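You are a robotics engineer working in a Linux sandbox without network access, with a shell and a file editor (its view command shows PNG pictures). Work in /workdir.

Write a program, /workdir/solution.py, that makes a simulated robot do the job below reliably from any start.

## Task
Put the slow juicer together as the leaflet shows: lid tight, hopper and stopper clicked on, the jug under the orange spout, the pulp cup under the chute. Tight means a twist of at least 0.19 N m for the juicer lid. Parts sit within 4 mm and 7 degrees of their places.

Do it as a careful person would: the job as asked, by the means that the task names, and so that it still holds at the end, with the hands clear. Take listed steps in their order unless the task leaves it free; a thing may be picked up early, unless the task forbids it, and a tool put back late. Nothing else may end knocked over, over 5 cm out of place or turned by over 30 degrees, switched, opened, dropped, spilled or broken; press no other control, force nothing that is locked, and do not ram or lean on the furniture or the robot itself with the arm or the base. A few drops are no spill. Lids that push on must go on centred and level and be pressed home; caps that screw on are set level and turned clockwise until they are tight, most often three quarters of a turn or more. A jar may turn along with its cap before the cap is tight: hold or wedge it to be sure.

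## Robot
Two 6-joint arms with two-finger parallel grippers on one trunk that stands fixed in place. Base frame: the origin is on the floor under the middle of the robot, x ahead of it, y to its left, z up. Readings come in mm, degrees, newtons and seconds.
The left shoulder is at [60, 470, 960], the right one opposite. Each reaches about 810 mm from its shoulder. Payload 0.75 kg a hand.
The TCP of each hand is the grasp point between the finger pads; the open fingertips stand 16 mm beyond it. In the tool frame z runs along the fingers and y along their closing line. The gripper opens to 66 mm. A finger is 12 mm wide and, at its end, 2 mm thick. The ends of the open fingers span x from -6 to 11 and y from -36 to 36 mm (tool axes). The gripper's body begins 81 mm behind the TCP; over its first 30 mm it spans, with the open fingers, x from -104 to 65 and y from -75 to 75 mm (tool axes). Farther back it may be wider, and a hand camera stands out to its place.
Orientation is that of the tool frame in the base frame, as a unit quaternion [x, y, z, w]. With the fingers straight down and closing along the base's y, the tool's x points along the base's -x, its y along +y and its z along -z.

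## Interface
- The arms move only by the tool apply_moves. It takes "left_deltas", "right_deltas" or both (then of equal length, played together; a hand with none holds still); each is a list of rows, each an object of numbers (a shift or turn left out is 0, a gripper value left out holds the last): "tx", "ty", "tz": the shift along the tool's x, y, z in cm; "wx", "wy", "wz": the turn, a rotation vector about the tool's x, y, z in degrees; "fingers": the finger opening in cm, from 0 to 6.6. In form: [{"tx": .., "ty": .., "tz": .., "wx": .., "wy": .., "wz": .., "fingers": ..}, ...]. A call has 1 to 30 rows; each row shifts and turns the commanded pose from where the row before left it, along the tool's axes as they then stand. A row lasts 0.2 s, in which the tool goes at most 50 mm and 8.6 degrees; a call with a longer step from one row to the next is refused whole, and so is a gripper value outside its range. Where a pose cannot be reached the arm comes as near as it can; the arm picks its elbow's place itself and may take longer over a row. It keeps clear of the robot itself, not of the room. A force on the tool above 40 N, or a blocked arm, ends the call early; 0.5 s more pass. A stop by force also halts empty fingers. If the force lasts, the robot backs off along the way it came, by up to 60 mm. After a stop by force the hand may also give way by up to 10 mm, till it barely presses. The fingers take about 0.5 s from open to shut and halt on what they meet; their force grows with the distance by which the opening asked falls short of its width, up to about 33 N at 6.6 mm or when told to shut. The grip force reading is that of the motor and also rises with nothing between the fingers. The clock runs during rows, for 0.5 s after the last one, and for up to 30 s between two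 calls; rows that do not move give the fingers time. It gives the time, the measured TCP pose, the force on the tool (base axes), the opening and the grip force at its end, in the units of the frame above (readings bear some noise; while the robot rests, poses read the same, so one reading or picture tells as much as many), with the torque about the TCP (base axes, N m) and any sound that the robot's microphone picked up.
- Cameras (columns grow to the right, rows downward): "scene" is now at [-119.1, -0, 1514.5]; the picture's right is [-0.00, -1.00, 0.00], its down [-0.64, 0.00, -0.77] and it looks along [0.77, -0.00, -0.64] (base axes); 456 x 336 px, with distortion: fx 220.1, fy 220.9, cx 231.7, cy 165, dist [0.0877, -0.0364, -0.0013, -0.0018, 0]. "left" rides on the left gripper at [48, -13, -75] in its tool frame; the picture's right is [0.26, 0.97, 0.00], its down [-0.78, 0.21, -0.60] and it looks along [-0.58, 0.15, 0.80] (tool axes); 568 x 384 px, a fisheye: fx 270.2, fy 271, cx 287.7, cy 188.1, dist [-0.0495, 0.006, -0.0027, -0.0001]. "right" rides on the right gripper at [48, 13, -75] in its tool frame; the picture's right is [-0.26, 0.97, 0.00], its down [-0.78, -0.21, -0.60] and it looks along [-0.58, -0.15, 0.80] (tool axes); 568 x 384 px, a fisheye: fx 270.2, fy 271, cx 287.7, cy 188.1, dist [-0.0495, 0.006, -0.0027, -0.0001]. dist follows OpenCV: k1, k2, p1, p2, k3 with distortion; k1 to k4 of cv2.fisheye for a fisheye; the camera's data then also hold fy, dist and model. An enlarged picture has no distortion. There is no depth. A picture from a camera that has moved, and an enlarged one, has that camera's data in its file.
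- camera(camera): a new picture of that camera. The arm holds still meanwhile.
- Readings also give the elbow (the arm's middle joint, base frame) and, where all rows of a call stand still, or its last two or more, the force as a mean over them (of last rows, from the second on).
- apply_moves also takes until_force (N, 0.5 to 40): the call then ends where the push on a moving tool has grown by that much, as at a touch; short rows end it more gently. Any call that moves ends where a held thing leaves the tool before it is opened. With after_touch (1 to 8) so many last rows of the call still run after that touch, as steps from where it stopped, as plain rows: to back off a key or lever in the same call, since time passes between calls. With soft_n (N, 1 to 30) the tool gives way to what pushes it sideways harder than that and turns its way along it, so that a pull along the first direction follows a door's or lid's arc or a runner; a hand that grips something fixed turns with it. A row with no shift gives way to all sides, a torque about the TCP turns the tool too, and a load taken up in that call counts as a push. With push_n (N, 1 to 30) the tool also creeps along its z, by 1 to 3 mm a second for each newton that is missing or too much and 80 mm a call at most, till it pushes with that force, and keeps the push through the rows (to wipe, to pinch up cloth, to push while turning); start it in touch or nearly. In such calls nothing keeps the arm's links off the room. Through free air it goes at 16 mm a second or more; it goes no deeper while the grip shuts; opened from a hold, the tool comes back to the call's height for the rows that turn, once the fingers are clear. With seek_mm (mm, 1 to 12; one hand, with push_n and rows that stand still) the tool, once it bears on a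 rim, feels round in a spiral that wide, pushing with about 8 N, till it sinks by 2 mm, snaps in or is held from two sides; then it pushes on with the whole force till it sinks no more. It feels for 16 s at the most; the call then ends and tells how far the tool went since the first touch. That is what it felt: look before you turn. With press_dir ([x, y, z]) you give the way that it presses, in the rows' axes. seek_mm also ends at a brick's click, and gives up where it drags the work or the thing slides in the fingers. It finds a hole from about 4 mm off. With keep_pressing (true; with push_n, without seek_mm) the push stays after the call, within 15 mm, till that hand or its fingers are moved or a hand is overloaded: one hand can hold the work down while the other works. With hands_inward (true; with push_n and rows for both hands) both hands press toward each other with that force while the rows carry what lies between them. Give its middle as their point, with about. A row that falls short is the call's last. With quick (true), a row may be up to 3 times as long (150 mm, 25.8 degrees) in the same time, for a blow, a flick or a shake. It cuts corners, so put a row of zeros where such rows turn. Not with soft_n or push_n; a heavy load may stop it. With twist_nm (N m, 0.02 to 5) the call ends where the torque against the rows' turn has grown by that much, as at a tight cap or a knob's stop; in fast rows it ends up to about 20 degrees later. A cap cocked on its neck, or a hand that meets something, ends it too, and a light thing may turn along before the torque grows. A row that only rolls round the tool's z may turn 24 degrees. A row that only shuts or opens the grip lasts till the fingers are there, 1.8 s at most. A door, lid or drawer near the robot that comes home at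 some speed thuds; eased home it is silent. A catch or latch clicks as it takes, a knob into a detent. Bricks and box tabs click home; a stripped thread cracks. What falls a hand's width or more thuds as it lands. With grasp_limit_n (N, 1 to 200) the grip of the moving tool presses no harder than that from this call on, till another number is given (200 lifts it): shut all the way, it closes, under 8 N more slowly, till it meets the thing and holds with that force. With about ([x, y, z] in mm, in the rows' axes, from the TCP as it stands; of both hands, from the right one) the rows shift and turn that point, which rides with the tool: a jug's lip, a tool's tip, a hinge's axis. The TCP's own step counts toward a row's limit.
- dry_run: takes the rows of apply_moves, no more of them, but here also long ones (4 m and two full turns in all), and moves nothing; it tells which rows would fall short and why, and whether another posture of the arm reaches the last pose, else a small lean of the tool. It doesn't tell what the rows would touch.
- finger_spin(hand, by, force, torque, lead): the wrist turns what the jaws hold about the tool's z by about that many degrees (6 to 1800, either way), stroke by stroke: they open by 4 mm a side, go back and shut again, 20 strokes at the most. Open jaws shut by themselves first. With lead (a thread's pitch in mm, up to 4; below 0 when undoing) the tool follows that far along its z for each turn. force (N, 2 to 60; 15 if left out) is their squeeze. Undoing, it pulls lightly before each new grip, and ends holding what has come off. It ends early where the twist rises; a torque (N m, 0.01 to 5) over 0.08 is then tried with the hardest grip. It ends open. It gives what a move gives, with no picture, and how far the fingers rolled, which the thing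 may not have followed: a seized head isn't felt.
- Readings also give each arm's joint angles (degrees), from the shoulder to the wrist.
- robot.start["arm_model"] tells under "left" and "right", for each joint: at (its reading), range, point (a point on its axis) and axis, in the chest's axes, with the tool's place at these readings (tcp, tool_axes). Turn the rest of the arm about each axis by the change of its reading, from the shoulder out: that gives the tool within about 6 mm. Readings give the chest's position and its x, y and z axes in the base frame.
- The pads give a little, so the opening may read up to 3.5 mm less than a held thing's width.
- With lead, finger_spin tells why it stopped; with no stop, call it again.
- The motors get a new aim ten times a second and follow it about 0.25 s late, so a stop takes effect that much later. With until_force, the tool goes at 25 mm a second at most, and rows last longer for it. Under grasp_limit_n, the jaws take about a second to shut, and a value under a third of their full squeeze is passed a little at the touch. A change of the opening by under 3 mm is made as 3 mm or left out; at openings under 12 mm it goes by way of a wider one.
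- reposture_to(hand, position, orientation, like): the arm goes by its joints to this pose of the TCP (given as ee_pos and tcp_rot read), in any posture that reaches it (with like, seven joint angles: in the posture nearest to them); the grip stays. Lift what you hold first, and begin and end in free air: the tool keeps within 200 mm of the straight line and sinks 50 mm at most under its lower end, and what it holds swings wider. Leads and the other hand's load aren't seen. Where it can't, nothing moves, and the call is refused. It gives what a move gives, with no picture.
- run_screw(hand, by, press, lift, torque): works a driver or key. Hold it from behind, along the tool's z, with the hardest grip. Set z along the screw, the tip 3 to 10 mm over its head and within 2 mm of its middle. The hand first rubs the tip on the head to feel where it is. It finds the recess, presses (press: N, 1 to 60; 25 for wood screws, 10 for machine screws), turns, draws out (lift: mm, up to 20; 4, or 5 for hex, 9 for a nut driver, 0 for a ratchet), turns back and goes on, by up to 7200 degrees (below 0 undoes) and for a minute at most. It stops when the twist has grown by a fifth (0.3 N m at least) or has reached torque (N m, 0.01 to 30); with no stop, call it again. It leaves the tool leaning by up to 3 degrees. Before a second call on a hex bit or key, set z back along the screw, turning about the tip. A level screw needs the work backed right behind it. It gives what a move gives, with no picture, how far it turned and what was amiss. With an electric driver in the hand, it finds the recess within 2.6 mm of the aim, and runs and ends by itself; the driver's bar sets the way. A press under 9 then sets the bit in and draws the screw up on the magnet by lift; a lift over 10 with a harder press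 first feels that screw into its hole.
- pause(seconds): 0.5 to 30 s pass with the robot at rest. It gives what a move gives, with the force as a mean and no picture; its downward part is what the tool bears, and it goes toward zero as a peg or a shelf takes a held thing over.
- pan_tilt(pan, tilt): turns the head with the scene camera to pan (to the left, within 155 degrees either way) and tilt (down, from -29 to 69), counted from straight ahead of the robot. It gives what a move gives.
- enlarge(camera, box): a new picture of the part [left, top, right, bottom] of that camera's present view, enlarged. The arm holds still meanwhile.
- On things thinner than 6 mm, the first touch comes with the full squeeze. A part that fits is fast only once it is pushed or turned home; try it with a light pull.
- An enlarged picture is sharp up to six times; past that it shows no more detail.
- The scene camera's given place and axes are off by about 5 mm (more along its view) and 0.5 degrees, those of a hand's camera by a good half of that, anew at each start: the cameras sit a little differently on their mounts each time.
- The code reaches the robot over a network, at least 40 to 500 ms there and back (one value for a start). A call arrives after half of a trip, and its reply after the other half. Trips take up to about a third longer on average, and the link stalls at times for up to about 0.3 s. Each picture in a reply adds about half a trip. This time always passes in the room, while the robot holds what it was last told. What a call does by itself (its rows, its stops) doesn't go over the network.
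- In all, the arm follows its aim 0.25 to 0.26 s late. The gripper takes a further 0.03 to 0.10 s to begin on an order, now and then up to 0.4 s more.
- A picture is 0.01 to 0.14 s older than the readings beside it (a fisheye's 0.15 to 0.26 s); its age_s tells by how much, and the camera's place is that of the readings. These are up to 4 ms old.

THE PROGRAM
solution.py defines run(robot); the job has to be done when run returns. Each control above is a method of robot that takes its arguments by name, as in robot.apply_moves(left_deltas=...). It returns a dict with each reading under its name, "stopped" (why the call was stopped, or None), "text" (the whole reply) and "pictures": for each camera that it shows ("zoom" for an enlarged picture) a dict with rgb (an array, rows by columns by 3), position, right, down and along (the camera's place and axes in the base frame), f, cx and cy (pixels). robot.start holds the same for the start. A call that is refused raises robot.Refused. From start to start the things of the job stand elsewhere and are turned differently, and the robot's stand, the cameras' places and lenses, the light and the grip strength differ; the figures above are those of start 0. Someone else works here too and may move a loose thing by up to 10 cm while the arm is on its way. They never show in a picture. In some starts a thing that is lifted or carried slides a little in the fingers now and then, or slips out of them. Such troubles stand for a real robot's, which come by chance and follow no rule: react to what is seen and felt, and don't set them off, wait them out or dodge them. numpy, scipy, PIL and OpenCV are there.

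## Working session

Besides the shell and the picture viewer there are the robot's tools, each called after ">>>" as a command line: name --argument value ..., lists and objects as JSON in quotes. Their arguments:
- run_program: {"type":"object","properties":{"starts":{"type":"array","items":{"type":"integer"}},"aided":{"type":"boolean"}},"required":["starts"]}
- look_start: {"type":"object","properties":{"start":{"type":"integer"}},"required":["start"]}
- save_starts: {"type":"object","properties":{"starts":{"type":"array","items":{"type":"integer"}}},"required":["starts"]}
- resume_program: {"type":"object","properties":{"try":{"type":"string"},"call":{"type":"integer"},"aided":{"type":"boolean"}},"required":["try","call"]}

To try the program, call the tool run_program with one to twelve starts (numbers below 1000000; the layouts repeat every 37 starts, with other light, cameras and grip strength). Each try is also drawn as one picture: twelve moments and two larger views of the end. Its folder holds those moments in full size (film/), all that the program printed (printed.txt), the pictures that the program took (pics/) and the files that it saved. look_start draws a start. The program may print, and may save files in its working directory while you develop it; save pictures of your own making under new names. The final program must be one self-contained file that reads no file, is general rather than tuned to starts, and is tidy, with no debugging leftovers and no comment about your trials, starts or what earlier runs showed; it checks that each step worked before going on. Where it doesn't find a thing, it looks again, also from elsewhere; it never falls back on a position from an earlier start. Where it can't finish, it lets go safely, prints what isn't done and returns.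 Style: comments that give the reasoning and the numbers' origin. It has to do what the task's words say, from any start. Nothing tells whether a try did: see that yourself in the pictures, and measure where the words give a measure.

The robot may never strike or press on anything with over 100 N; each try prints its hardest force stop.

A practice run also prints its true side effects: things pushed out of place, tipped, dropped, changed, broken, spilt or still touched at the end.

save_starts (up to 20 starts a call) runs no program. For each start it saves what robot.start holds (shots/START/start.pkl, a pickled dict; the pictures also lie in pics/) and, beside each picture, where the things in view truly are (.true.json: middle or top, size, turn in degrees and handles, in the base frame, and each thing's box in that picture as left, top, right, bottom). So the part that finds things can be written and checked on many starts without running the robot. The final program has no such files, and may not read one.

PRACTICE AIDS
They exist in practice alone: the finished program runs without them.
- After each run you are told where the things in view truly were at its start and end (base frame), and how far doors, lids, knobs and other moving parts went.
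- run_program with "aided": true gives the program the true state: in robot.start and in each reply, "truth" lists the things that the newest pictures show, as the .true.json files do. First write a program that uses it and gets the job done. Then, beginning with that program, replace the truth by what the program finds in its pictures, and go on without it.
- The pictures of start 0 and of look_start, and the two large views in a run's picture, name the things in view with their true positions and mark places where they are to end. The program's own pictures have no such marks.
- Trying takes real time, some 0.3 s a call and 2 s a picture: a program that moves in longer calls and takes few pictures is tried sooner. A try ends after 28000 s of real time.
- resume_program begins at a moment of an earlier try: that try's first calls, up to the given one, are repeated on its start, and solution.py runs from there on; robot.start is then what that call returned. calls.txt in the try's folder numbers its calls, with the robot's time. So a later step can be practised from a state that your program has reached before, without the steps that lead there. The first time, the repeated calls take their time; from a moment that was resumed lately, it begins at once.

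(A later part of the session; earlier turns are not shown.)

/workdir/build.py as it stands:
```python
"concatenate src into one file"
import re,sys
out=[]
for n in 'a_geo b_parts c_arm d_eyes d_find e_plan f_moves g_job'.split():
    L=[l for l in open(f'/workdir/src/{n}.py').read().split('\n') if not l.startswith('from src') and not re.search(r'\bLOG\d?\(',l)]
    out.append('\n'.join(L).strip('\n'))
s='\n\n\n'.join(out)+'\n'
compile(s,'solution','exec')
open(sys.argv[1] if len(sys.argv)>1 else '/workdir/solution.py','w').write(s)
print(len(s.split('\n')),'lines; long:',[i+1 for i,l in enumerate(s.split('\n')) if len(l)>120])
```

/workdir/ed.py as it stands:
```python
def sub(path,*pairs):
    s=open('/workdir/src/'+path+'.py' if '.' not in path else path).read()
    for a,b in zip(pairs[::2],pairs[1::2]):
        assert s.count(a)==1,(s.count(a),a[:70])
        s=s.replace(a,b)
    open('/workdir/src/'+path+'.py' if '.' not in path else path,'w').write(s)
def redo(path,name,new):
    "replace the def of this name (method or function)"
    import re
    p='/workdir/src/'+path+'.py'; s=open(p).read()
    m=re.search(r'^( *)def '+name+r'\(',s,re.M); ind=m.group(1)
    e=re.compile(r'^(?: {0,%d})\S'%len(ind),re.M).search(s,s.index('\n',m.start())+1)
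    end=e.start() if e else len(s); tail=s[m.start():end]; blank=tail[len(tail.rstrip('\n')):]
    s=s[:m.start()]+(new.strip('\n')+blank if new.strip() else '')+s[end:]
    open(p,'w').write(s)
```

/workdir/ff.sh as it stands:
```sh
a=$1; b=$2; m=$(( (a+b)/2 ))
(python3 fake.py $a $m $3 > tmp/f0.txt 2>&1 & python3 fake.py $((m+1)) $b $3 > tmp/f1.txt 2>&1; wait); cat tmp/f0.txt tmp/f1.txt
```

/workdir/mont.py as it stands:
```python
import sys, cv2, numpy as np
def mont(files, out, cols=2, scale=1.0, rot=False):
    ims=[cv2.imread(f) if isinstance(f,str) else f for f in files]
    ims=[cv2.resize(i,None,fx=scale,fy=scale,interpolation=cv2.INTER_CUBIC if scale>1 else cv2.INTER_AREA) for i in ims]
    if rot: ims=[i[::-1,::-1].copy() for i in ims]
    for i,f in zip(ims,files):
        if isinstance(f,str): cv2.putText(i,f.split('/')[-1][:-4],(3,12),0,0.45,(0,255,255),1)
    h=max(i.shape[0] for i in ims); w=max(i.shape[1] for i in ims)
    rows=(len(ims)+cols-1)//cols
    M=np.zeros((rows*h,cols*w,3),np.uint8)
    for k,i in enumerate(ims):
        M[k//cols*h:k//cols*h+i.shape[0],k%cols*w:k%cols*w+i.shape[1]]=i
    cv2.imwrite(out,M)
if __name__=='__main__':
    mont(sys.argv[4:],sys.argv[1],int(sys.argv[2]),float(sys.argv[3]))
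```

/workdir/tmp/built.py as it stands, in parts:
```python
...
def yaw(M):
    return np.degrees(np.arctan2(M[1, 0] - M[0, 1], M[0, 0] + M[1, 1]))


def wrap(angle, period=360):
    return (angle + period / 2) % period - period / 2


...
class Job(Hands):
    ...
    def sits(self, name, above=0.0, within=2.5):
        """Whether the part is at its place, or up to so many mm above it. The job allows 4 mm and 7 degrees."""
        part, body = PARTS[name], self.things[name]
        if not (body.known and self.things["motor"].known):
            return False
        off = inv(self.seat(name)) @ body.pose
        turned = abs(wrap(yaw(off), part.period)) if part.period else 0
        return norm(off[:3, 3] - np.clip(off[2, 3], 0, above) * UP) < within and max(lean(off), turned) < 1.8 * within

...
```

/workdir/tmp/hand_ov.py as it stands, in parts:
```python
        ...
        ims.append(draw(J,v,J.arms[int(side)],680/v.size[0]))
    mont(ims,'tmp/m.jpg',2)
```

>>> run_program --starts '[76,77,115,79,96,100,101,103]'

```text
start 76: the program ran to its end; ended at 1440 s after 938 calls; force stops 0; side effects: none; picture: runs/057_start76/film.png
truly, at the start (base frame, mm): juice jug middle [401.0, -458.0, 803.0], turned -47.0 degrees; froth sieve middle [455.0, -255.0, 772.0], turned -171.0 degrees; pulp cup middle [393.0, 314.0, 807.0], turned -33.0 degrees; juicer bowl middle [654.0, -81.0, 796.0], turned -90.0 degrees; wiper cage middle [668.0, 109.0, 788.0], turned -95.0 degrees; juicer strainer middle [646.0, 307.0, 791.0], turned 71.0 degrees; juicer auger middle [526.0, 142.0, 794.0], turned -90.0 degrees; juicer pusher middle [428.0, 142.0, 807.0], turned -90.0 degrees; spout stopper middle [500.0, 342.0, 757.0], turned -4.0 degrees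; juicer lid middle [633.0, -282.0, 794.0], turned -90.0 degrees; juicer hopper middle [665.0, -460.0, 782.0], turned 17.0 degrees; juicer motor middle [471.0, -80.0, 838.0], turned -90.0 degrees; long bamboo board middle [556.0, -80.0, 751.0], turned -90.0 degrees
truly, at the end (base frame, mm): juice jug middle [455.0, -193.0, 803.0], turned -91.0 degrees; froth sieve middle [472.0, -194.0, 844.0], turned -160.0 degrees; pulp cup middle [471.0, 29.0, 807.0], turned -50.0 degrees; juicer bowl middle [471.0, -86.0, 921.0], turned -89.0 degrees; wiper cage middle [470.0, -80.0, 921.0], turned -91.0 degrees; juicer strainer middle [470.0, -79.0, 924.0], turned 90.0 degrees; juicer auger middle [471.0, -80.0, 929.0], turned -29.0 degrees; juicer pusher middle [472.0, -80.0, 1021.0], turned -90.0 degrees; spout stopper middle [472.0, -185.0, 906.0], turned -68.0 degrees; juicer lid middle [471.0, -80.0, 983.0], turned -18.0 degrees; juicer hopper middle [471.0, -80.0, 1031.0], turned 63.0 degrees
The juicer is put together.

start 77: the program ran to its end; ended at 1420 s after 892 calls; force stops 0; side effects: none; picture: runs/057_start77/film.png
truly, at the start (base frame, mm): juice jug middle [366.0, -404.0, 798.0], turned -62.0 degrees; froth sieve middle [329.0, -175.0, 772.0], turned -13.0 degrees; pulp cup middle [337.0, 392.0, 807.0], turned 170.0 degrees; juicer bowl middle [554.0, 19.0, 796.0], turned -90.0 degrees; wiper cage middle [554.0, 215.0, 788.0], turned -90.0 degrees; juicer strainer middle [566.0, 400.0, 791.0], turned 11.0 degrees; juicer auger middle [426.0, 242.0, 794.0], turned -90.0 degrees; juicer pusher middle [328.0, 242.0, 807.0], turned -90.0 degrees; spout stopper middle [560.0, 309.0, 771.0], turned 102.0 degrees; juicer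 lid middle [530.0, -190.0, 794.0], turned -98.0 degrees; juicer hopper middle [570.0, -359.0, 782.0], turned -3.0 degrees; juicer motor middle [371.0, 20.0, 838.0], turned -90.0 degrees; long bamboo board middle [456.0, 20.0, 751.0], turned -90.0 degrees
truly, at the end (base frame, mm): juice jug middle [355.0, -92.0, 803.0], turned -92.0 degrees; froth sieve middle [371.0, -93.0, 844.0], turned -15.0 degrees; pulp cup middle [371.0, 130.0, 807.0], turned 159.0 degrees; juicer bowl middle [371.0, 14.0, 921.0], turned -91.0 degrees; wiper cage middle [372.0, 20.0, 921.0], turned -96.0 degrees; juicer strainer middle [371.0, 21.0, 924.0], turned -36.0 degrees; juicer pusher middle [371.0, 21.0, 1021.0], turned -136.0 degrees; spout stopper middle [370.0, -85.0, 906.0], turned 12.0 degrees; juicer lid middle [372.0, 20.0, 983.0], turned 30.0 degrees; juicer hopper middle [372.0, 20.0, 1031.0], turned 54.0 degrees
The juicer is put together.

start 115: the program ran to its end; ended at 1591 s after 1003 calls; force stops 0; side effects: none; picture: runs/057_start115/film.png
truly, at the start (base frame, mm): juice jug middle [448.0, -361.0, 803.0], turned 0.0 degrees; froth sieve middle [479.0, -241.0, 772.0], turned -11.0 degrees; pulp cup middle [365.0, 309.0, 803.0], turned 70.0 degrees; juicer bowl middle [654.0, -31.0, 796.0], turned -90.0 degrees; wiper cage middle [654.0, 165.0, 788.0], turned -90.0 degrees; juicer strainer middle [721.0, 365.0, 787.0], turned -117.0 degrees; juicer auger middle [520.0, 402.0, 782.0], turned -85.0 degrees; juicer pusher middle [425.0, 213.0, 807.0], turned 141.0 degrees; spout stopper middle [522.0, 203.0, 771.0], turned -112.0 degrees; juicer lid middle [654.0, -245.0, 794.0], turned -90.0 degrees; juicer hopper middle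 [572.0, -391.0, 782.0], turned -149.0 degrees; juicer motor middle [471.0, -30.0, 838.0], turned -90.0 degrees; long bamboo board middle [556.0, -30.0, 751.0], turned -90.0 degrees
truly, at the end (base frame, mm): juice jug middle [454.0, -143.0, 803.0], turned -90.0 degrees; froth sieve middle [470.0, -144.0, 844.0], turned 4.0 degrees; pulp cup middle [470.0, 79.0, 807.0], turned 66.0 degrees; juicer bowl middle [471.0, -35.0, 921.0], turned -90.0 degrees; wiper cage middle [470.0, -29.0, 921.0], turned -91.0 degrees; juicer strainer middle [470.0, -30.0, 924.0], turned -165.0 degrees; juicer pusher middle [471.0, -30.0, 1021.0], turned -129.0 degrees; spout stopper middle [471.0, -134.0, 906.0], turned -100.0 degrees; juicer lid middle [471.0, -29.0, 983.0], turned 40.0 degrees; juicer hopper middle [471.0, -29.0, 1031.0], turned -88.0 degrees
The juicer is put together.

start 79: the program ran to its end; ended at 1550 s after 852 calls; force stops 0; side effects: none; picture: runs/057_start79/film.png
truly, at the start (base frame, mm): juice jug middle [455.0, -301.0, 803.0], turned 125.0 degrees; froth sieve middle [401.0, -101.0, 772.0], turned -133.0 degrees; pulp cup middle [538.0, 409.0, 807.0], turned 167.0 degrees; juicer bowl middle [654.0, 69.0, 796.0], turned -90.0 degrees; wiper cage middle [654.0, 265.0, 788.0], turned -90.0 degrees; juicer strainer middle [676.0, 445.0, 791.0], turned 35.0 degrees; juicer auger middle [543.0, 305.0, 794.0], turned -178.0 degrees; juicer pusher middle [416.0, 403.0, 807.0], turned -87.0 degrees; spout stopper middle [425.0, 482.0, 759.0], turned -159.0 degrees; juicer lid middle [654.0, -145.0, 794.0], turned -90.0 degrees; juicer hopper middle [602.0, -372.0, 770.0], turned 130.0 degrees; juicer motor middle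 [471.0, 70.0, 838.0], turned -90.0 degrees; long bamboo board middle [556.0, 70.0, 751.0], turned -90.0 degrees
truly, at the end (base frame, mm): juice jug middle [455.0, -43.0, 803.0], turned -90.0 degrees; froth sieve middle [471.0, -42.0, 844.0], turned -135.0 degrees; pulp cup middle [472.0, 180.0, 807.0], turned 137.0 degrees; juicer bowl middle [471.0, 64.0, 921.0], turned -91.0 degrees; wiper cage middle [472.0, 71.0, 921.0], turned -91.0 degrees; juicer strainer middle [471.0, 70.0, 924.0], turned 3.0 degrees; juicer pusher middle [471.0, 70.0, 1021.0], turned 153.0 degrees; spout stopper middle [470.0, -35.0, 906.0], turned -84.0 degrees; juicer lid middle [471.0, 70.0, 983.0], turned 54.0 degrees; juicer hopper middle [471.0, 70.0, 1031.0], turned -124.0 degrees
The juicer is put together.

start 96: the program ran to its end; ended at 1575 s after 1005 calls; force stops 0; side effects: none; picture: runs/057_start96/film.png
truly, at the start (base frame, mm): juice jug middle [319.0, -307.0, 803.0], turned -65.0 degrees; froth sieve middle [360.0, -141.0, 772.0], turned 10.0 degrees; pulp cup middle [419.0, 491.0, 803.0], turned -113.0 degrees; juicer bowl middle [554.0, 69.0, 796.0], turned -90.0 degrees; wiper cage middle [554.0, 265.0, 788.0], turned -90.0 degrees; juicer strainer middle [554.0, 405.0, 791.0], turned -90.0 degrees; juicer auger middle [417.0, 311.0, 794.0], turned -23.0 degrees; juicer pusher middle [314.0, 447.0, 807.0], turned 137.0 degrees; spout stopper middle [635.0, 377.0, 759.0], turned 176.0 degrees; juicer lid middle [554.0, -145.0, 794.0], turned -90.0 degrees; juicer hopper middle [468.0, -375.0, 770.0], turned -127.0 degrees; juicer motor middle [371.0, 70.0, 838.0], turned -90.0 degrees; long bamboo board middle [456.0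, 70.0, 751.0], turned -90.0 degrees
truly, at the end (base frame, mm): juice jug middle [355.0, -43.0, 803.0], turned -90.0 degrees; froth sieve middle [371.0, -43.0, 844.0], turned 11.0 degrees; pulp cup middle [371.0, 180.0, 807.0], turned -169.0 degrees; juicer bowl middle [371.0, 64.0, 921.0], turned -91.0 degrees; wiper cage middle [371.0, 69.0, 921.0], turned -90.0 degrees; juicer strainer middle [373.0, 70.0, 924.0], turned -133.0 degrees; juicer pusher middle [372.0, 70.0, 1021.0], turned 154.0 degrees; spout stopper middle [370.0, -35.0, 906.0], turned -141.0 degrees; juicer lid middle [371.0, 70.0, 983.0], turned 25.0 degrees; juicer hopper middle [371.0, 70.0, 1031.0], turned -9.0 degrees
Trying again: the bowl is not where it was.
Trying again: the bowl slipped out of the fingers.
Trying again: the auger slipped out of the fingers.
The juicer is put together.

start 100: the program ran to its end; ended at 1633 s after 868 calls; force stops 0; side effects: none; picture: runs/057_start100/film.png
truly, at the start (base frame, mm): juice jug middle [424.0, -342.0, 803.0], turned 2.0 degrees; froth sieve middle [408.0, -214.0, 772.0], turned 31.0 degrees; pulp cup middle [352.0, 312.0, 807.0], turned 42.0 degrees; juicer bowl middle [604.0, -31.0, 796.0], turned -90.0 degrees; wiper cage middle [604.0, 165.0, 788.0], turned -90.0 degrees; juicer strainer middle [532.0, 393.0, 786.0], turned -83.0 degrees; juicer auger middle [697.0, 367.0, 790.0], turned 41.0 degrees; juicer pusher middle [378.0, 192.0, 807.0], turned -90.0 degrees; spout stopper middle [491.0, 257.0, 771.0], turned -28.0 degrees; juicer lid middle [604.0, -245.0, 794.0], turned -90.0 degrees; juicer hopper middle [576.0, -387.0, 782.0], turned -94.0 degrees; juicer motor middle [421.0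, -30.0, 838.0], turned -90.0 degrees; long bamboo board middle [506.0, -30.0, 751.0], turned -90.0 degrees
truly, at the end (base frame, mm): juice jug middle [404.0, -143.0, 803.0], turned -89.0 degrees; froth sieve middle [420.0, -143.0, 844.0], turned 61.0 degrees; pulp cup middle [422.0, 80.0, 807.0], turned 27.0 degrees; juicer bowl middle [421.0, -36.0, 921.0], turned -89.0 degrees; wiper cage middle [421.0, -29.0, 921.0], turned -90.0 degrees; juicer strainer middle [421.0, -29.0, 924.0], turned -176.0 degrees; juicer pusher middle [422.0, -30.0, 1021.0], turned -15.0 degrees; spout stopper middle [423.0, -135.0, 906.0], turned -104.0 degrees; juicer lid middle [421.0, -30.0, 983.0], turned 26.0 degrees; juicer hopper middle [421.0, -30.0, 1031.0], turned -48.0 degrees
The juicer is put together.

start 101: the program ran to its end; ended at 1697 s after 873 calls; force stops 0; side effects: none; picture: runs/057_start101/film.png
truly, at the start (base frame, mm): juice jug middle [299.0, -384.0, 803.0], turned -165.0 degrees; froth sieve middle [338.0, -210.0, 772.0], turned -166.0 degrees; pulp cup middle [333.0, 190.0, 807.0], turned 24.0 degrees; juicer bowl middle [554.0, -31.0, 796.0], turned -90.0 degrees; wiper cage middle [554.0, 165.0, 788.0], turned -90.0 degrees; juicer strainer middle [645.0, 324.0, 787.0], turned -170.0 degrees; juicer auger middle [409.0, 403.0, 788.0], turned 157.0 degrees; juicer pusher middle [433.0, 296.0, 807.0], turned -152.0 degrees; spout stopper middle [495.0, 391.0, 759.0], turned -143.0 degrees; juicer lid middle [554.0, -245.0, 794.0], turned -90.0 degrees; juicer hopper middle [523.0, -444.0, 779.0], turned -53.0 degrees; juicer motor middle [371.0, -30.0, 838.0], turned -90.0 degrees; long bamboo board middle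 [456.0, -30.0, 751.0], turned -90.0 degrees
truly, at the end (base frame, mm): juice jug middle [355.0, -143.0, 803.0], turned -90.0 degrees; froth sieve middle [372.0, -144.0, 844.0], turned -3.0 degrees; pulp cup middle [371.0, 80.0, 807.0], turned 24.0 degrees; juicer bowl middle [371.0, -36.0, 921.0], turned -90.0 degrees; wiper cage middle [370.0, -29.0, 921.0], turned -91.0 degrees; juicer strainer middle [370.0, -29.0, 924.0], turned 142.0 degrees; juicer pusher middle [370.0, -29.0, 1021.0], turned 73.0 degrees; spout stopper middle [371.0, -135.0, 906.0], turned -84.0 degrees; juicer lid middle [371.0, -30.0, 983.0], turned 40.0 degrees; juicer hopper middle [371.0, -30.0, 1031.0], turned 24.0 degrees
Trying again: there is no room for the right hand.
The juicer is put together.

start 103: the program ran to its end; ended at 1433 s after 854 calls; force stops 0; side effects: none; picture: runs/057_start103/film.png
truly, at the start (base frame, mm): juice jug middle [355.0, -362.0, 803.0], turned -24.0 degrees; froth sieve middle [461.0, -161.0, 772.0], turned 45.0 degrees; pulp cup middle [385.0, 416.0, 807.0], turned -1.0 degrees; juicer bowl middle [604.0, 19.0, 796.0], turned -90.0 degrees; wiper cage middle [604.0, 215.0, 788.0], turned -90.0 degrees; juicer strainer middle [650.0, 345.0, 791.0], turned 2.0 degrees; juicer auger middle [476.0, 242.0, 794.0], turned -90.0 degrees; juicer pusher middle [378.0, 242.0, 807.0], turned -90.0 degrees; spout stopper middle [609.0, 447.0, 759.0], turned -79.0 degrees; juicer lid middle [604.0, -195.0, 794.0], turned -90.0 degrees; juicer hopper middle [545.0, -371.0, 782.0], turned 15.0 degrees; juicer motor middle [421.0, 20.0, 838.0], turned -90.0 degrees; long bamboo board middle [506.0, 20.0, 751.0], turned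 -90.0 degrees
truly, at the end (base frame, mm): juice jug middle [405.0, -93.0, 803.0], turned -88.0 degrees; froth sieve middle [420.0, -92.0, 844.0], turned 47.0 degrees; pulp cup middle [420.0, 130.0, 807.0], turned -35.0 degrees; juicer bowl middle [421.0, 15.0, 921.0], turned -89.0 degrees; wiper cage middle [421.0, 20.0, 921.0], turned -88.0 degrees; juicer strainer middle [420.0, 20.0, 924.0], turned -44.0 degrees; juicer pusher middle [422.0, 21.0, 1021.0], turned -7.0 degrees; spout stopper middle [422.0, -84.0, 906.0], turned -1.0 degrees; juicer lid middle [421.0, 21.0, 983.0], turned 40.0 degrees; juicer hopper middle [421.0, 21.0, 1031.0], turned -31.0 degrees
The juicer is put together.
```

```bash
cd /workdir && ls runs/057_start77/pics | grep png | sed 's/.png//g' | sort -n | awk -F_ '$1>370 && $1<640 && $2!="zoom"{printf "%s ", $0}'; echo;  ls runs/055_start130/pics | grep png | sed 's/.png//g' | sort -n | awk -F_ '$1>440 && $1<700 && $2!="zoom"{printf "%s ", $0}'
```

```text
384_right 389_right 394_right 399_right 404_right 412_right 424_right 430_right 438_left 442_left 448_left 451_left 455_left 463_left 472_left 492_left 498_left 505_left 508_left 513_left 516_left 521_left 528_left 534_left 562_left 567_left 574_left 577_left 585_left 588_left 592_left 600_left 608_left 
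443_right 450_right 457_left 460_left 464_right 468_right 476_right 485_right 491_right 496_right 501_right 505_right 513_right 521_right 533_right 539_right 548_left 551_left 557_left 560_left 564_left 571_left 579_left 591_left 596_left 603_left 606_left 612_left 615_left 619_left 625_left 629_left 649_left 655_left 662_left 665_left 670_left 673_left 677_left 685_left 690_left 
```

```bash
cd /workdir && cat > t55.py <<'EOF'
import cv2,sys,numpy as np
from mont import mont
ims=[]
for run,ns in (('057_start77',(473,493,499,535,563,568,609)),('055_start130',(580,592,597,630,650,656,691))):
    for n in ns:
        im=cv2.imread(f'runs/{run}/pics/{n}_zoom.png'); h,w=im.shape[:2]
        im=cv2.resize(im[h//2-140:h//2+110,w//2-125:w//2+125],None,fx=1.3,fy=1.3,interpolation=cv2.INTER_CUBIC)
        cv2.putText(im,f'{run[-3:]} {n}',(3,14),0,0.5,(0,255,255),1); ims.append(im)
    ims.append(np.zeros_like(im))
mont(ims,'tmp/m.jpg',4)
EOF
./py t55.py
```

```text
(no output)
```

View /workdir/tmp/m.jpg

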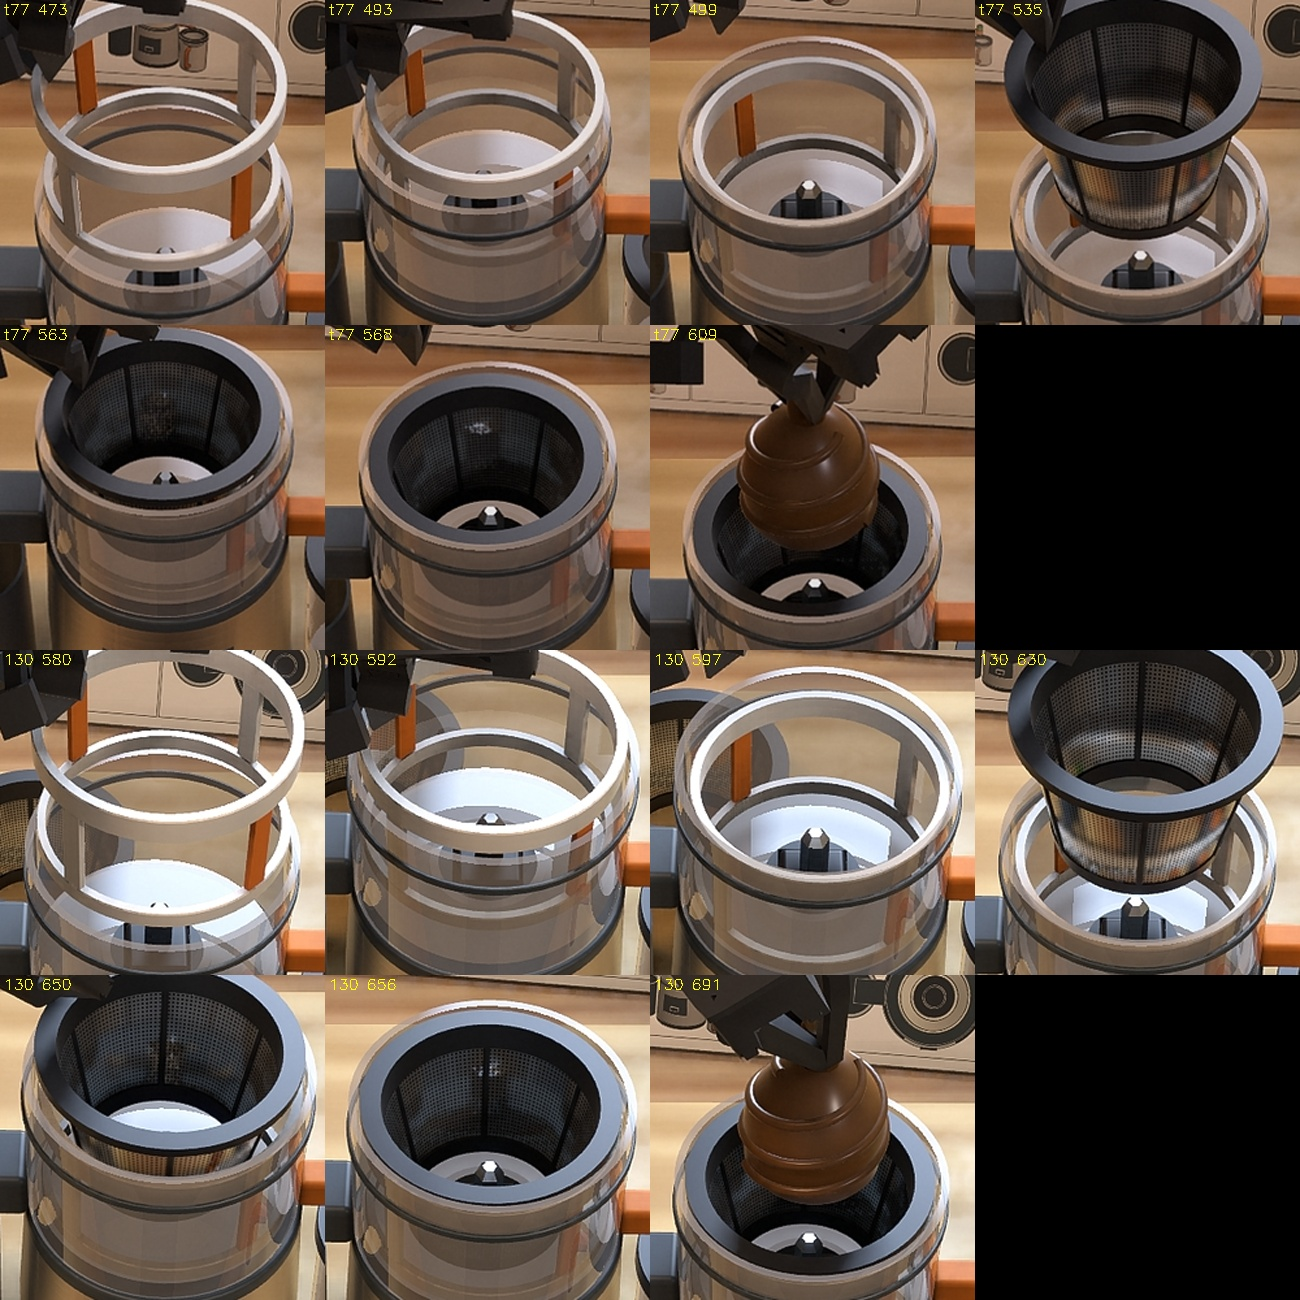

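```bash
cd /workdir && cat > tmp/e.py <<'EOF'
from ed import *
sub('g_job','''        turned = abs(wrap(yaw(off), part.period)) if part.period else 0
''','''        # Once the cage has fallen into the bowl it turns freely there, and the fingers cannot get at it again.
        free = not part.period or (part.drop and body.parent not in self.arms)
        turned = 0 if free else abs(wrap(yaw(off), part.period))
''')
EOF
PYTHONPATH=. python3 tmp/e.py; python3 build.py tmp/built.py; sed -n 1,40p tmp/built.py; ls runs/057_start101/pics | grep png | sed 's/.png//g' | sort -n | awk -F_ '$2!="zoom"{printf "%s%s ", $1+0,substr($2,1,1)}'
```

```text
2262 lines; long: []
"""Puts the slow juicer together in the leaflet's order.

The arms' readings are off by more than the parts' fits allow, so nothing is placed by the readings alone. Each
thing, finger and camera has a believed pose. At every look the edges of their measured shapes are laid onto the
pictures, which corrects the poses and the arms' errors together. A part is taken, lined up over its place by such
looks, lowered, let go and looked at again. What is amiss raises Trouble: the hands are emptied and drawn back, what
is missing is looked for, and the step is begun anew.
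"""
import functools
import itertools
from dataclasses import dataclass

import cv2
import numpy as np
from scipy.spatial import ConvexHull
from scipy.spatial.transform import Rotation

# ----------------------------------------------------------------------------
# Poses: 4 x 4 matrices, mm and degrees
# ----------------------------------------------------------------------------

UP = np.array([0.0, 0.0, 1.0])


def pose(R=np.eye(3), p=(0, 0, 0)):
    M = np.eye(4)
    M[:3, :3], M[:3, 3] = R, p
    return M


def inv(M):
    return pose(M[:3, :3].T, -M[:3, :3].T @ M[:3, 3])


def hinge(axis, angle):
    """Turns about x, y or z (0, 1, 2), for one angle or an array of them."""
    a = np.radians(angle)
    M = np.zeros(np.shape(a) + (4, 4)) + np.eye(4)
    i, j = (axis + 1) % 3, (axis + 2) % 3
    M[..., i, i], M[..., i, j], M[..., j, i], M[..., j, j] = np.cos(a), -np.sin(a), np.sin(a), np.cos(a)
0l 0r 0s 8s 22l 23r 27l 31l 38l 42l 47l 53l 63l 73l 79l 92r 97r 105r 111r 120r 127r 131r 137r 140r 145r 151r 157r 163r 169r 177r 180r 188r 191r 196r 203r 209r 222r 227r 235r 238r 244r 247r 251r 258r 263r 282r 287r 295l 298l 304l 308l 318l 325r 329r 336r 342l 345l 349r 353r 361r 370r 380r 386r 391r 395r 403r 412r 426r 433r 441l 444l 452l 455l 459l 467l 473l 491l 496l 504l 507l 512l 515l 519l 526l 533l 549l 554l 563l 566l 572l 576l 580l 589l 595l 628l 633l 640r 643r 649r 652r 656r 664r 671r 682r 688r 694r 698r 707r 717r 726r 736r 745r 748r 755r 759r 763r 771r 779r 790r 795r 800r 804r 812r 820r 831r 839l 842l 848l 852l 856l 862l 871l 893l 898l 903r 910r 913r 920r 926r 
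```

```bash
cd /workdir && timeout 200 bash ff.sh 0 3 | cut -c1-120; python3 build.py && cp solution.py tmp/v058.py && rm -rf tmp/src_058 && cp -r src tmp/src_058
```

```text
0 [421 -30] 245 7s siev>[ -35 -225]/0; stop>[-65  95]/0
1 [421 120] 247 11s siev>[ -35 -225]/0; stop>[ -65 -180]/0; hopper r 9
2 [471 -80] 254 32s siev>[ -10 -250]/0; stop>[-65 345]/90; stop>[-65  95]/0
3 [371  20] 239 20s stop>[160  20]/0; stopper r 9
2262 lines; long: []
```

>>> run_program --starts '[111,75,80,118,82,83,84,86]'

```text
start 111: the program ran to its end; ended at 1340 s after 822 calls; force stops 0; side effects: none; picture: runs/058_start111/film.png
truly, at the start (base frame, mm): juice jug middle [424.0, -383.0, 803.0], turned -24.0 degrees; froth sieve middle [438.0, -194.0, 772.0], turned 168.0 degrees; pulp cup middle [479.0, 232.0, 807.0], turned 95.0 degrees; juicer bowl middle [604.0, -31.0, 796.0], turned -90.0 degrees; wiper cage middle [604.0, 165.0, 788.0], turned -90.0 degrees; juicer strainer middle [674.0, 332.0, 791.0], turned 53.0 degrees; juicer auger middle [520.0, 403.0, 782.0], turned -9.0 degrees; juicer pusher middle [430.0, 403.0, 795.0], turned 2.0 degrees; spout stopper middle [406.0, 227.0, 771.0], turned -106.0 degrees; juicer lid middle [590.0, -257.0, 794.0], turned -166.0 degrees; juicer hopper middle [642.0, -411.0, 782.0], turned -13.0 degrees; juicer motor middle [421.0, -30.0, 838.0], turned -90.0 degrees; long bamboo board middle [506.0, -30.0, 751.0], turned -90.0 degrees
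truly, at the end (base frame, mm): juice jug middle [404.0, -142.0, 803.0], turned -91.0 degrees; froth sieve middle [420.0, -143.0, 844.0], turned 168.0 degrees; pulp cup middle [421.0, 79.0, 807.0], turned 78.0 degrees; juicer bowl middle [420.0, -36.0, 921.0], turned -90.0 degrees; wiper cage middle [419.0, -31.0, 921.0], turned -91.0 degrees; juicer strainer middle [419.0, -31.0, 924.0], turned 24.0 degrees; juicer pusher middle [420.0, -31.0, 1021.0], turned -148.0 degrees; spout stopper middle [419.0, -135.0, 906.0], turned -108.0 degrees; juicer lid middle [420.0, -30.0, 983.0], turned -51.0 degrees; juicer hopper middle [420.0, -30.0, 1031.0], turned 48.0 degrees
The juicer is put together.

start 75: the program ran to its end; ended at 1665 s after 915 calls; force stops 0; side effects: none; picture: runs/058_start75/film.png
truly, at the start (base frame, mm): juice jug middle [420.0, -268.0, 803.0], turned -113.0 degrees; froth sieve middle [424.0, -51.0, 772.0], turned 87.0 degrees; pulp cup middle [391.0, 450.0, 807.0], turned -90.0 degrees; juicer bowl middle [604.0, 119.0, 796.0], turned -90.0 degrees; wiper cage middle [604.0, 315.0, 788.0], turned -90.0 degrees; juicer strainer middle [604.0, 455.0, 791.0], turned -90.0 degrees; juicer auger middle [486.0, 490.0, 794.0], turned 32.0 degrees; juicer pusher middle [402.0, 366.0, 807.0], turned 73.0 degrees; spout stopper middle [376.0, 533.0, 759.0], turned 28.0 degrees; juicer lid middle [604.0, -95.0, 794.0], turned -90.0 degrees; juicer hopper middle [569.0, -258.0, 782.0], turned 144.0 degrees; juicer motor middle [421.0, 120.0, 838.0], turned -90.0 degrees; long bamboo board middle [506.0, 120.0, 751.0], turned -90.0 degrees
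truly, at the end (base frame, mm): juice jug middle [406.0, 8.0, 803.0], turned -90.0 degrees; froth sieve middle [422.0, 8.0, 844.0], turned 70.0 degrees; pulp cup middle [421.0, 230.0, 807.0], turned -117.0 degrees; juicer bowl middle [421.0, 114.0, 921.0], turned -91.0 degrees; wiper cage middle [422.0, 122.0, 921.0], turned -92.0 degrees; juicer strainer middle [422.0, 121.0, 924.0], turned -136.0 degrees; juicer pusher middle [422.0, 120.0, 1021.0], turned 57.0 degrees; spout stopper middle [420.0, 16.0, 906.0], turned -77.0 degrees; juicer lid middle [421.0, 121.0, 983.0], turned 69.0 degrees; juicer hopper middle [421.0, 121.0, 1031.0], turned -94.0 degrees
The juicer is put together.

start 80: the program ran to its end; ended at 1447 s after 849 calls; force stops 0; side effects: none; picture: runs/058_start80/film.png
truly, at the start (base frame, mm): juice jug middle [381.0, -253.0, 803.0], turned 30.0 degrees; froth sieve middle [328.0, -45.0, 772.0], turned 47.0 degrees; pulp cup middle [318.0, 383.0, 807.0], turned 129.0 degrees; juicer bowl middle [554.0, 119.0, 796.0], turned -90.0 degrees; wiper cage middle [554.0, 315.0, 788.0], turned -90.0 degrees; juicer strainer middle [610.0, 481.0, 791.0], turned -19.0 degrees; juicer auger middle [432.0, 380.0, 794.0], turned 82.0 degrees; juicer pusher middle [334.0, 545.0, 795.0], turned -26.0 degrees; spout stopper middle [458.0, 506.0, 771.0], turned -174.0 degrees; juicer lid middle [554.0, -95.0, 794.0], turned -90.0 degrees; juicer hopper middle [526.0, -263.0, 782.0], turned 52.0 degrees; juicer motor middle [371.0, 120.0, 838.0], turned -90.0 degrees; green towel middle [711.0, -418.0, 766.0], its own corners [[751.0, -507.0, 746.0], [676.0, -505.0, 749.0], [621.0, -476.0, 748.0], [749.0, -342.0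, 747.0]], 21% lying open; long bamboo board middle [456.0, 120.0, 751.0], turned -90.0 degrees
truly, at the end (base frame, mm): juice jug middle [356.0, 7.0, 803.0], turned -90.0 degrees; froth sieve middle [372.0, 8.0, 844.0], turned 51.0 degrees; pulp cup middle [370.0, 229.0, 807.0], turned 97.0 degrees; juicer bowl middle [371.0, 114.0, 921.0], turned -91.0 degrees; wiper cage middle [372.0, 121.0, 921.0], turned -92.0 degrees; juicer strainer middle [370.0, 121.0, 924.0], turned -68.0 degrees; juicer pusher middle [371.0, 122.0, 1021.0], turned -73.0 degrees; spout stopper middle [369.0, 16.0, 906.0], turned 77.0 degrees; juicer lid middle [371.0, 121.0, 983.0], turned 67.0 degrees; juicer hopper middle [371.0, 121.0, 1031.0], turned 172.0 degrees
The juicer is put together.

start 118: the program ran to its end; ended at 1269 s after 830 calls; force stops 0; side effects: none; picture: runs/058_start118/film.png
truly, at the start (base frame, mm): juice jug middle [420.0, -307.0, 803.0], turned -25.0 degrees; froth sieve middle [343.0, -105.0, 772.0], turned -44.0 degrees; pulp cup middle [471.0, 304.0, 807.0], turned -98.0 degrees; juicer bowl middle [604.0, 69.0, 796.0], turned -90.0 degrees; wiper cage middle [604.0, 265.0, 788.0], turned -90.0 degrees; juicer strainer middle [617.0, 487.0, 787.0], turned -152.0 degrees; juicer auger middle [364.0, 300.0, 794.0], turned -109.0 degrees; juicer pusher middle [411.0, 540.0, 771.0], turned -33.0 degrees; spout stopper middle [481.0, 466.0, 771.0], turned -111.0 degrees; juicer lid middle [604.0, -145.0, 794.0], turned -90.0 degrees; juicer hopper middle [608.0, -309.0, 782.0], turned 15.0 degrees; juicer motor middle [421.0, 70.0, 838.0], turned -90.0 degrees; long bamboo board middle [506.0, 70.0, 751.0],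 turned -90.0 degrees
truly, at the end (base frame, mm): juice jug middle [404.0, -44.0, 803.0], turned -90.0 degrees; froth sieve middle [420.0, -44.0, 844.0], turned -45.0 degrees; pulp cup middle [421.0, 181.0, 807.0], turned -114.0 degrees; juicer bowl middle [420.0, 65.0, 921.0], turned -90.0 degrees; wiper cage middle [421.0, 72.0, 921.0], turned -90.0 degrees; juicer strainer middle [421.0, 72.0, 924.0], turned 150.0 degrees; juicer pusher middle [420.0, 71.0, 1021.0], turned 138.0 degrees; spout stopper middle [420.0, -34.0, 906.0], turned 129.0 degrees; juicer lid middle [421.0, 71.0, 983.0], turned 56.0 degrees; juicer hopper middle [421.0, 71.0, 1031.0], turned -15.0 degrees
The juicer is put together.

start 82: the program ran to its end; ended at 1426 s after 886 calls; force stops 2, the hardest at 40 N; side effects: none; picture: runs/058_start82/film.png
truly, at the start (base frame, mm): juice jug middle [395.0, -310.0, 803.0], turned -179.0 degrees; froth sieve middle [456.0, -198.0, 772.0], turned -90.0 degrees; pulp cup middle [489.0, 357.0, 807.0], turned 24.0 degrees; juicer bowl middle [604.0, 19.0, 796.0], turned -90.0 degrees; wiper cage middle [581.0, 206.0, 788.0], turned 85.0 degrees; juicer strainer middle [647.0, 432.0, 787.0], turned -42.0 degrees; juicer auger middle [476.0, 242.0, 794.0], turned -90.0 degrees; juicer pusher middle [379.0, 258.0, 807.0], turned -93.0 degrees; spout stopper middle [402.0, 427.0, 759.0], turned 83.0 degrees; juicer lid middle [604.0, -195.0, 794.0], turned -90.0 degrees; juicer hopper middle [549.0, -402.0, 777.0], turned 5.0 degrees; juicer motor middle [421.0, 20.0, 838.0], turned -90.0 degrees; long bamboo board middle [506.0, 20.0, 751.0], turned -90.0 degrees
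truly, at the end (base frame, mm): juice jug middle [404.0, -92.0, 803.0], turned -90.0 degrees; froth sieve middle [419.0, -92.0, 844.0], turned -73.0 degrees; pulp cup middle [422.0, 130.0, 807.0], turned -6.0 degrees; juicer bowl middle [420.0, 15.0, 921.0], turned -90.0 degrees; wiper cage middle [420.0, 22.0, 921.0], turned 90.0 degrees; juicer strainer middle [421.0, 22.0, 924.0], turned -117.0 degrees; juicer pusher middle [421.0, 22.0, 1021.0], turned -18.0 degrees; spout stopper middle [420.0, -84.0, 906.0], turned 10.0 degrees; juicer lid middle [420.0, 21.0, 983.0], turned 40.0 degrees; juicer hopper middle [420.0, 21.0, 1031.0], turned 136.0 degrees
Trying again: the cup is not where it was.
Trying again: the left arm was stopped: stopped in row 7 (left hand): the force on the tool passed its limit at 40 N (the readings are from after the stop); the commanded pose is now the measured one.
Trying again: the left arm was stopped: stopped in row 7 (left hand): the force on the tool passed its limit at 40 N (the readings are from after the stop); the commanded pose is now the measured one.
The juicer is put together.

start 83: the program ran to its end; ended at 1394 s after 928 calls; force stops 0; side effects: none; picture: runs/058_start83/film.png
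truly, at the start (base frame, mm): juice jug middle [357.0, -324.0, 803.0], turned -38.0 degrees; froth sieve middle [324.0, -160.0, 772.0], turned 128.0 degrees; pulp cup middle [293.0, 406.0, 807.0], turned -156.0 degrees; juicer bowl middle [554.0, 19.0, 796.0], turned -90.0 degrees; wiper cage middle [554.0, 215.0, 788.0], turned -90.0 degrees; juicer strainer middle [641.0, 365.0, 788.0], turned -28.0 degrees; juicer auger middle [426.0, 242.0, 794.0], turned -90.0 degrees; juicer pusher middle [321.0, 286.0, 807.0], turned -141.0 degrees; spout stopper middle [388.0, 334.0, 771.0], turned 46.0 degrees; juicer lid middle [522.0, -203.0, 794.0], turned -99.0 degrees; juicer hopper middle [517.0, -378.0, 782.0], turned -55.0 degrees; juicer motor middle [371.0, 20.0, 838.0], turned -90.0 degrees; long bamboo board middle [456.0, 20.0, 751.0], turned -90.0 degrees
truly, at the end (base frame, mm): juice jug middle [354.0, -93.0, 803.0], turned -90.0 degrees; froth sieve middle [371.0, -93.0, 844.0], turned 174.0 degrees; pulp cup middle [369.0, 130.0, 807.0], turned 144.0 degrees; juicer bowl middle [371.0, 14.0, 921.0], turned -89.0 degrees; wiper cage middle [371.0, 20.0, 921.0], turned -90.0 degrees; juicer strainer middle [372.0, 20.0, 924.0], turned -74.0 degrees; juicer pusher middle [371.0, 20.0, 1021.0], turned -79.0 degrees; spout stopper middle [372.0, -85.0, 906.0], turned 165.0 degrees; juicer lid middle [371.0, 20.0, 983.0], turned -40.0 degrees; juicer hopper middle [371.0, 20.0, 1031.0], turned -70.0 degrees
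The juicer is put together.

start 84: the program ran to its end; ended at 1415 s after 923 calls; force stops 0; side effects: none; picture: runs/058_start84/film.png
truly, at the start (base frame, mm): juice jug middle [496.0, -302.0, 803.0], turned -71.0 degrees; froth sieve middle [425.0, -163.0, 772.0], turned -69.0 degrees; pulp cup middle [414.0, 452.0, 807.0], turned 92.0 degrees; juicer bowl middle [654.0, 69.0, 796.0], turned -90.0 degrees; wiper cage middle [654.0, 265.0, 788.0], turned -90.0 degrees; juicer strainer middle [619.0, 489.0, 787.0], turned 86.0 degrees; juicer auger middle [526.0, 292.0, 794.0], turned -90.0 degrees; juicer pusher middle [427.0, 363.0, 807.0], turned -8.0 degrees; spout stopper middle [587.0, 389.0, 771.0], turned -84.0 degrees; juicer lid middle [654.0, -145.0, 794.0], turned -90.0 degrees; juicer hopper middle [674.0, -288.0, 782.0], turned -34.0 degrees; juicer motor middle [471.0, 70.0, 838.0], turned -90.0 degrees; long bamboo board middle [556.0, 70.0, 751.0], turned -90.0 degrees
truly, at the end (base frame, mm): juice jug middle [455.0, -42.0, 803.0], turned -92.0 degrees; froth sieve middle [471.0, -43.0, 844.0], turned -42.0 degrees; pulp cup middle [471.0, 180.0, 807.0], turned 59.0 degrees; juicer bowl middle [472.0, 64.0, 921.0], turned -90.0 degrees; wiper cage middle [471.0, 71.0, 921.0], turned -91.0 degrees; juicer strainer middle [471.0, 71.0, 924.0], turned 26.0 degrees; juicer pusher middle [471.0, 70.0, 1021.0], turned -130.0 degrees; spout stopper middle [471.0, -35.0, 906.0], turned -129.0 degrees; juicer lid middle [472.0, 70.0, 983.0], turned 40.0 degrees; juicer hopper middle [472.0, 70.0, 1031.0], turned 43.0 degrees
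The juicer is put together.

start 86: the program ran to its end; ended at 1736 s after 906 calls; force stops 0; side effects: none; picture: runs/058_start86/film.png
truly, at the start (base frame, mm): juice jug middle [383.0, -243.0, 803.0], turned -12.0 degrees; froth sieve middle [365.0, -75.0, 772.0], turned 36.0 degrees; pulp cup middle [324.0, 545.0, 802.0], turned 38.0 degrees; juicer bowl middle [554.0, 119.0, 796.0], turned -90.0 degrees; wiper cage middle [554.0, 315.0, 788.0], turned -90.0 degrees; juicer strainer middle [615.0, 511.0, 787.0], turned -53.0 degrees; juicer auger middle [426.0, 342.0, 794.0], turned -90.0 degrees; juicer pusher middle [327.0, 356.0, 807.0], turned 79.0 degrees; spout stopper middle [412.0, 476.0, 771.0], turned -179.0 degrees; juicer lid middle [520.0, -83.0, 794.0], turned 89.0 degrees; juicer hopper middle [594.0, -258.0, 782.0], turned -88.0 degrees; juicer motor middle [371.0, 120.0, 838.0], turned -90.0 degrees; green towel middle [711.0, -418.0, 766.0], its own corners [[751.0, -507.0, 746.0], [676.0, -505.0, 749.0], [621.0, -476.0, 748.0], [749.0, -342.0, 747.0]], 21% lying open
truly, at the end (base frame, mm): juice jug middle [354.0, 8.0, 803.0], turned -90.0 degrees; froth sieve middle [371.0, 7.0, 844.0], turned 50.0 degrees; pulp cup middle [371.0, 230.0, 807.0], turned -39.0 degrees; juicer bowl middle [371.0, 115.0, 921.0], turned -90.0 degrees; wiper cage middle [371.0, 121.0, 921.0], turned -93.0 degrees; juicer strainer middle [373.0, 122.0, 924.0], turned -118.0 degrees; juicer pusher middle [371.0, 121.0, 1021.0], turned 48.0 degrees; spout stopper middle [370.0, 16.0, 906.0], turned 75.0 degrees; juicer lid middle [371.0, 121.0, 983.0], turned 158.0 degrees; juicer hopper middle [371.0, 121.0, 1031.0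], turned -105.0 degrees
The juicer is put together.
```

```bash
cd /workdir; grep -n repos runs/058_start82/calls.txt; ls runs/058_start82/pics | grep png | sed 's/.png//g' | sort -n | awk -F_ '$2!="zoom"{printf "%s%s ", $1+0,substr($2,1,1)}' | cut -c1-700; cat > t56.py <<'EOF'
# lists call number -> picture name
import sys,glob,os
run=sys.argv[1]
calls=[l.split() for l in open(f'runs/{run}/calls.txt')]
pics=sorted((int(os.path.basename(f).split('_')[0]),os.path.basename(f)[:-4]) for f in glob.glob(f'runs/{run}/pics/*.png'))
pics=[p for n,p in pics if n>0]
shots=[c for c in calls if c[3] in('camera','enlarge')]
print(len(pics),len(shots))
m={c[0]:p for c,p in zip(shots,pics)}
for a,b in zip(sys.argv[2::2],sys.argv[3::2]):
    print(' '.join(f"{c[0]}:{float(c[1]):.0f}s:{m.get(c[0],c[3][:3])}" for c in calls if int(a)<=int(c[0])<=int(b)))
EOF
```

```text
2:2 5.6 s reposture_to
4:4 12.0 s reposture_to
214:214 348.0 s reposture_to
247:247 406.2 s reposture_to
720:720 1176.8 s reposture_to
0l 0r 0s 8s 21l 22r 26l 45l 48l 56l 60l 64l 74l 82l 90l 96l 104r 108r 114r 119r 123r 132r 139r 146r 151r 159r 163r 169r 173r 177r 186r 194r 206r 212r 220l 223l 228l 234l 245l 254l 257l 262l 268l 280l 290l 293l 300l 303l 308l 316l 321l 341l 347l 357l 360l 365l 369l 378l 387r 390r 395r 400l 403l 408r 412r 420r 426r 437r 442r 447r 451r 460r 468r 481r 488r 496l 499l 504l 508l 512l 519l 540l 546l 553l 556l 562l 567l 571l 579l 602l 608l 615l 618l 625l 628l 632l 640l 644l 664l 669l 677r 680r 685r 688r 692r 700r 707r 718r 723r 729l 733l 743l 752l 761l 772l 781r 784r 790r 794r 798r 807r 812r 823r 828r 835l 839l 848l 857l 869l 875l 878l 883l 887l 891l 900l 908l 926l 931l 936r 
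```

```bash
cd /workdir && python3 t56.py 058_start82 196 275 712 722;  P=runs/058_start82/pics; ./py mont.py tmp/m.jpg 4 0.62 $P/223_left.png $P/224_zoom.png $P/228_left.png $P/229_zoom.png $P/234_left.png $P/235_zoom.png $P/245_left.png $P/246_zoom.png $P/257_left.png $P/258_zoom.png $P/268_left.png $P/269_zoom.png $P/280_left.png $P/281_zoom.png $P/293_left.png $P/294_zoom.png
```

```text
367 367
196:314s:228_left 197:314s:229_zoom 198:318s:app 199:321s:app 200:324s:app 201:324s:234_left 202:325s:235_zoom 203:328s:app 204:329s:app 205:331s:app 206:332s:app 207:333s:app 208:334s:app 209:336s:app 210:339s:app 211:339s:245_left 212:339s:246_zoom 213:347s:app 214:348s:rep 215:350s:app 216:351s:app 217:358s:app 218:359s:app 219:359s:254_left 220:359s:255_zoom 221:362s:app 222:362s:257_left 223:363s:258_zoom 224:366s:app 225:368s:app 226:371s:app 227:371s:262_left 228:371s:263_zoom 229:374s:app 230:377s:app 231:380s:app 232:380s:268_left 233:381s:269_zoom 234:384s:app 235:385s:app 236:386s:app 237:387s:app 238:389s:app 239:390s:app 240:391s:app 241:392s:app 242:394s:app 243:397s:app 244:397s:280_left 245:398s:282_zoom 246:405s:app 247:406s:rep 248:409s:app 249:410s:app 250:417s:app 251:418s:app 252:419s:290_left 253:419s:291_zoom 254:422s:app 255:422s:293_left 256:423s:294_zoom 257:426s:app 258:427s:app 259:429s:app 260:431s:app 261:434s:app 262:434s:300_left 263:434s:301_zoom 264:440s:app 265:440s:303_left 266:441s:304_zoom 267:441s:306_zoom 268:444s:app 269:444s:308_left 270:445s:309_zoom 271:445s:310_zoom 272:448s:app 273:450s:app 274:451s:app 275:453s:app
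712:1160s:app 713:1162s:app 714:1166s:app 715:1166s:772_left 716:1166s:773_zoom 717:1166s:774_zoom 718:1174s:app 719:1176s:app 720:1177s:rep 721:1178s:app 722:1185s:app[ WARN:0@0.100] global loadsave.cpp:275 findDecoder imread_('runs/058_start82/pics/281_zoom.png'): can't open/read file: check file path/integrity
Traceback (most recent call last):
  File "/workdir/mont.py", line 15, in <module>
    mont(sys.argv[4:],sys.argv[1],int(sys.argv[2]),float(sys.argv[3]))
    ~~~~^^^^^^^^^^^^^^^^^^^^^^^^^^^^^^^^^^^^^^^^^^^^^^^^^^^^^^^^^^^^^^
  File "/workdir/mont.py", line 4, in mont
    ims=[cv2.resize(i,None,fx=scale,fy=scale,interpolation=cv2.INTER_CUBIC if scale>1 else cv2.INTER_AREA) for i in ims]
         ~~~~~~~~~~^^^^^^^^^^^^^^^^^^^^^^^^^^^^^^^^^^^^^^^^^^^^^^^^^^^^^^^^^^^^^^^^^^^^^^^^^^^^^^^^^^^^^^^
cv2.error: OpenCV(4.12.0) /io/opencv/modules/imgproc/src/resize.cpp:4208: error: (-215:Assertion failed) !ssize.empty() in function 'resize'
```

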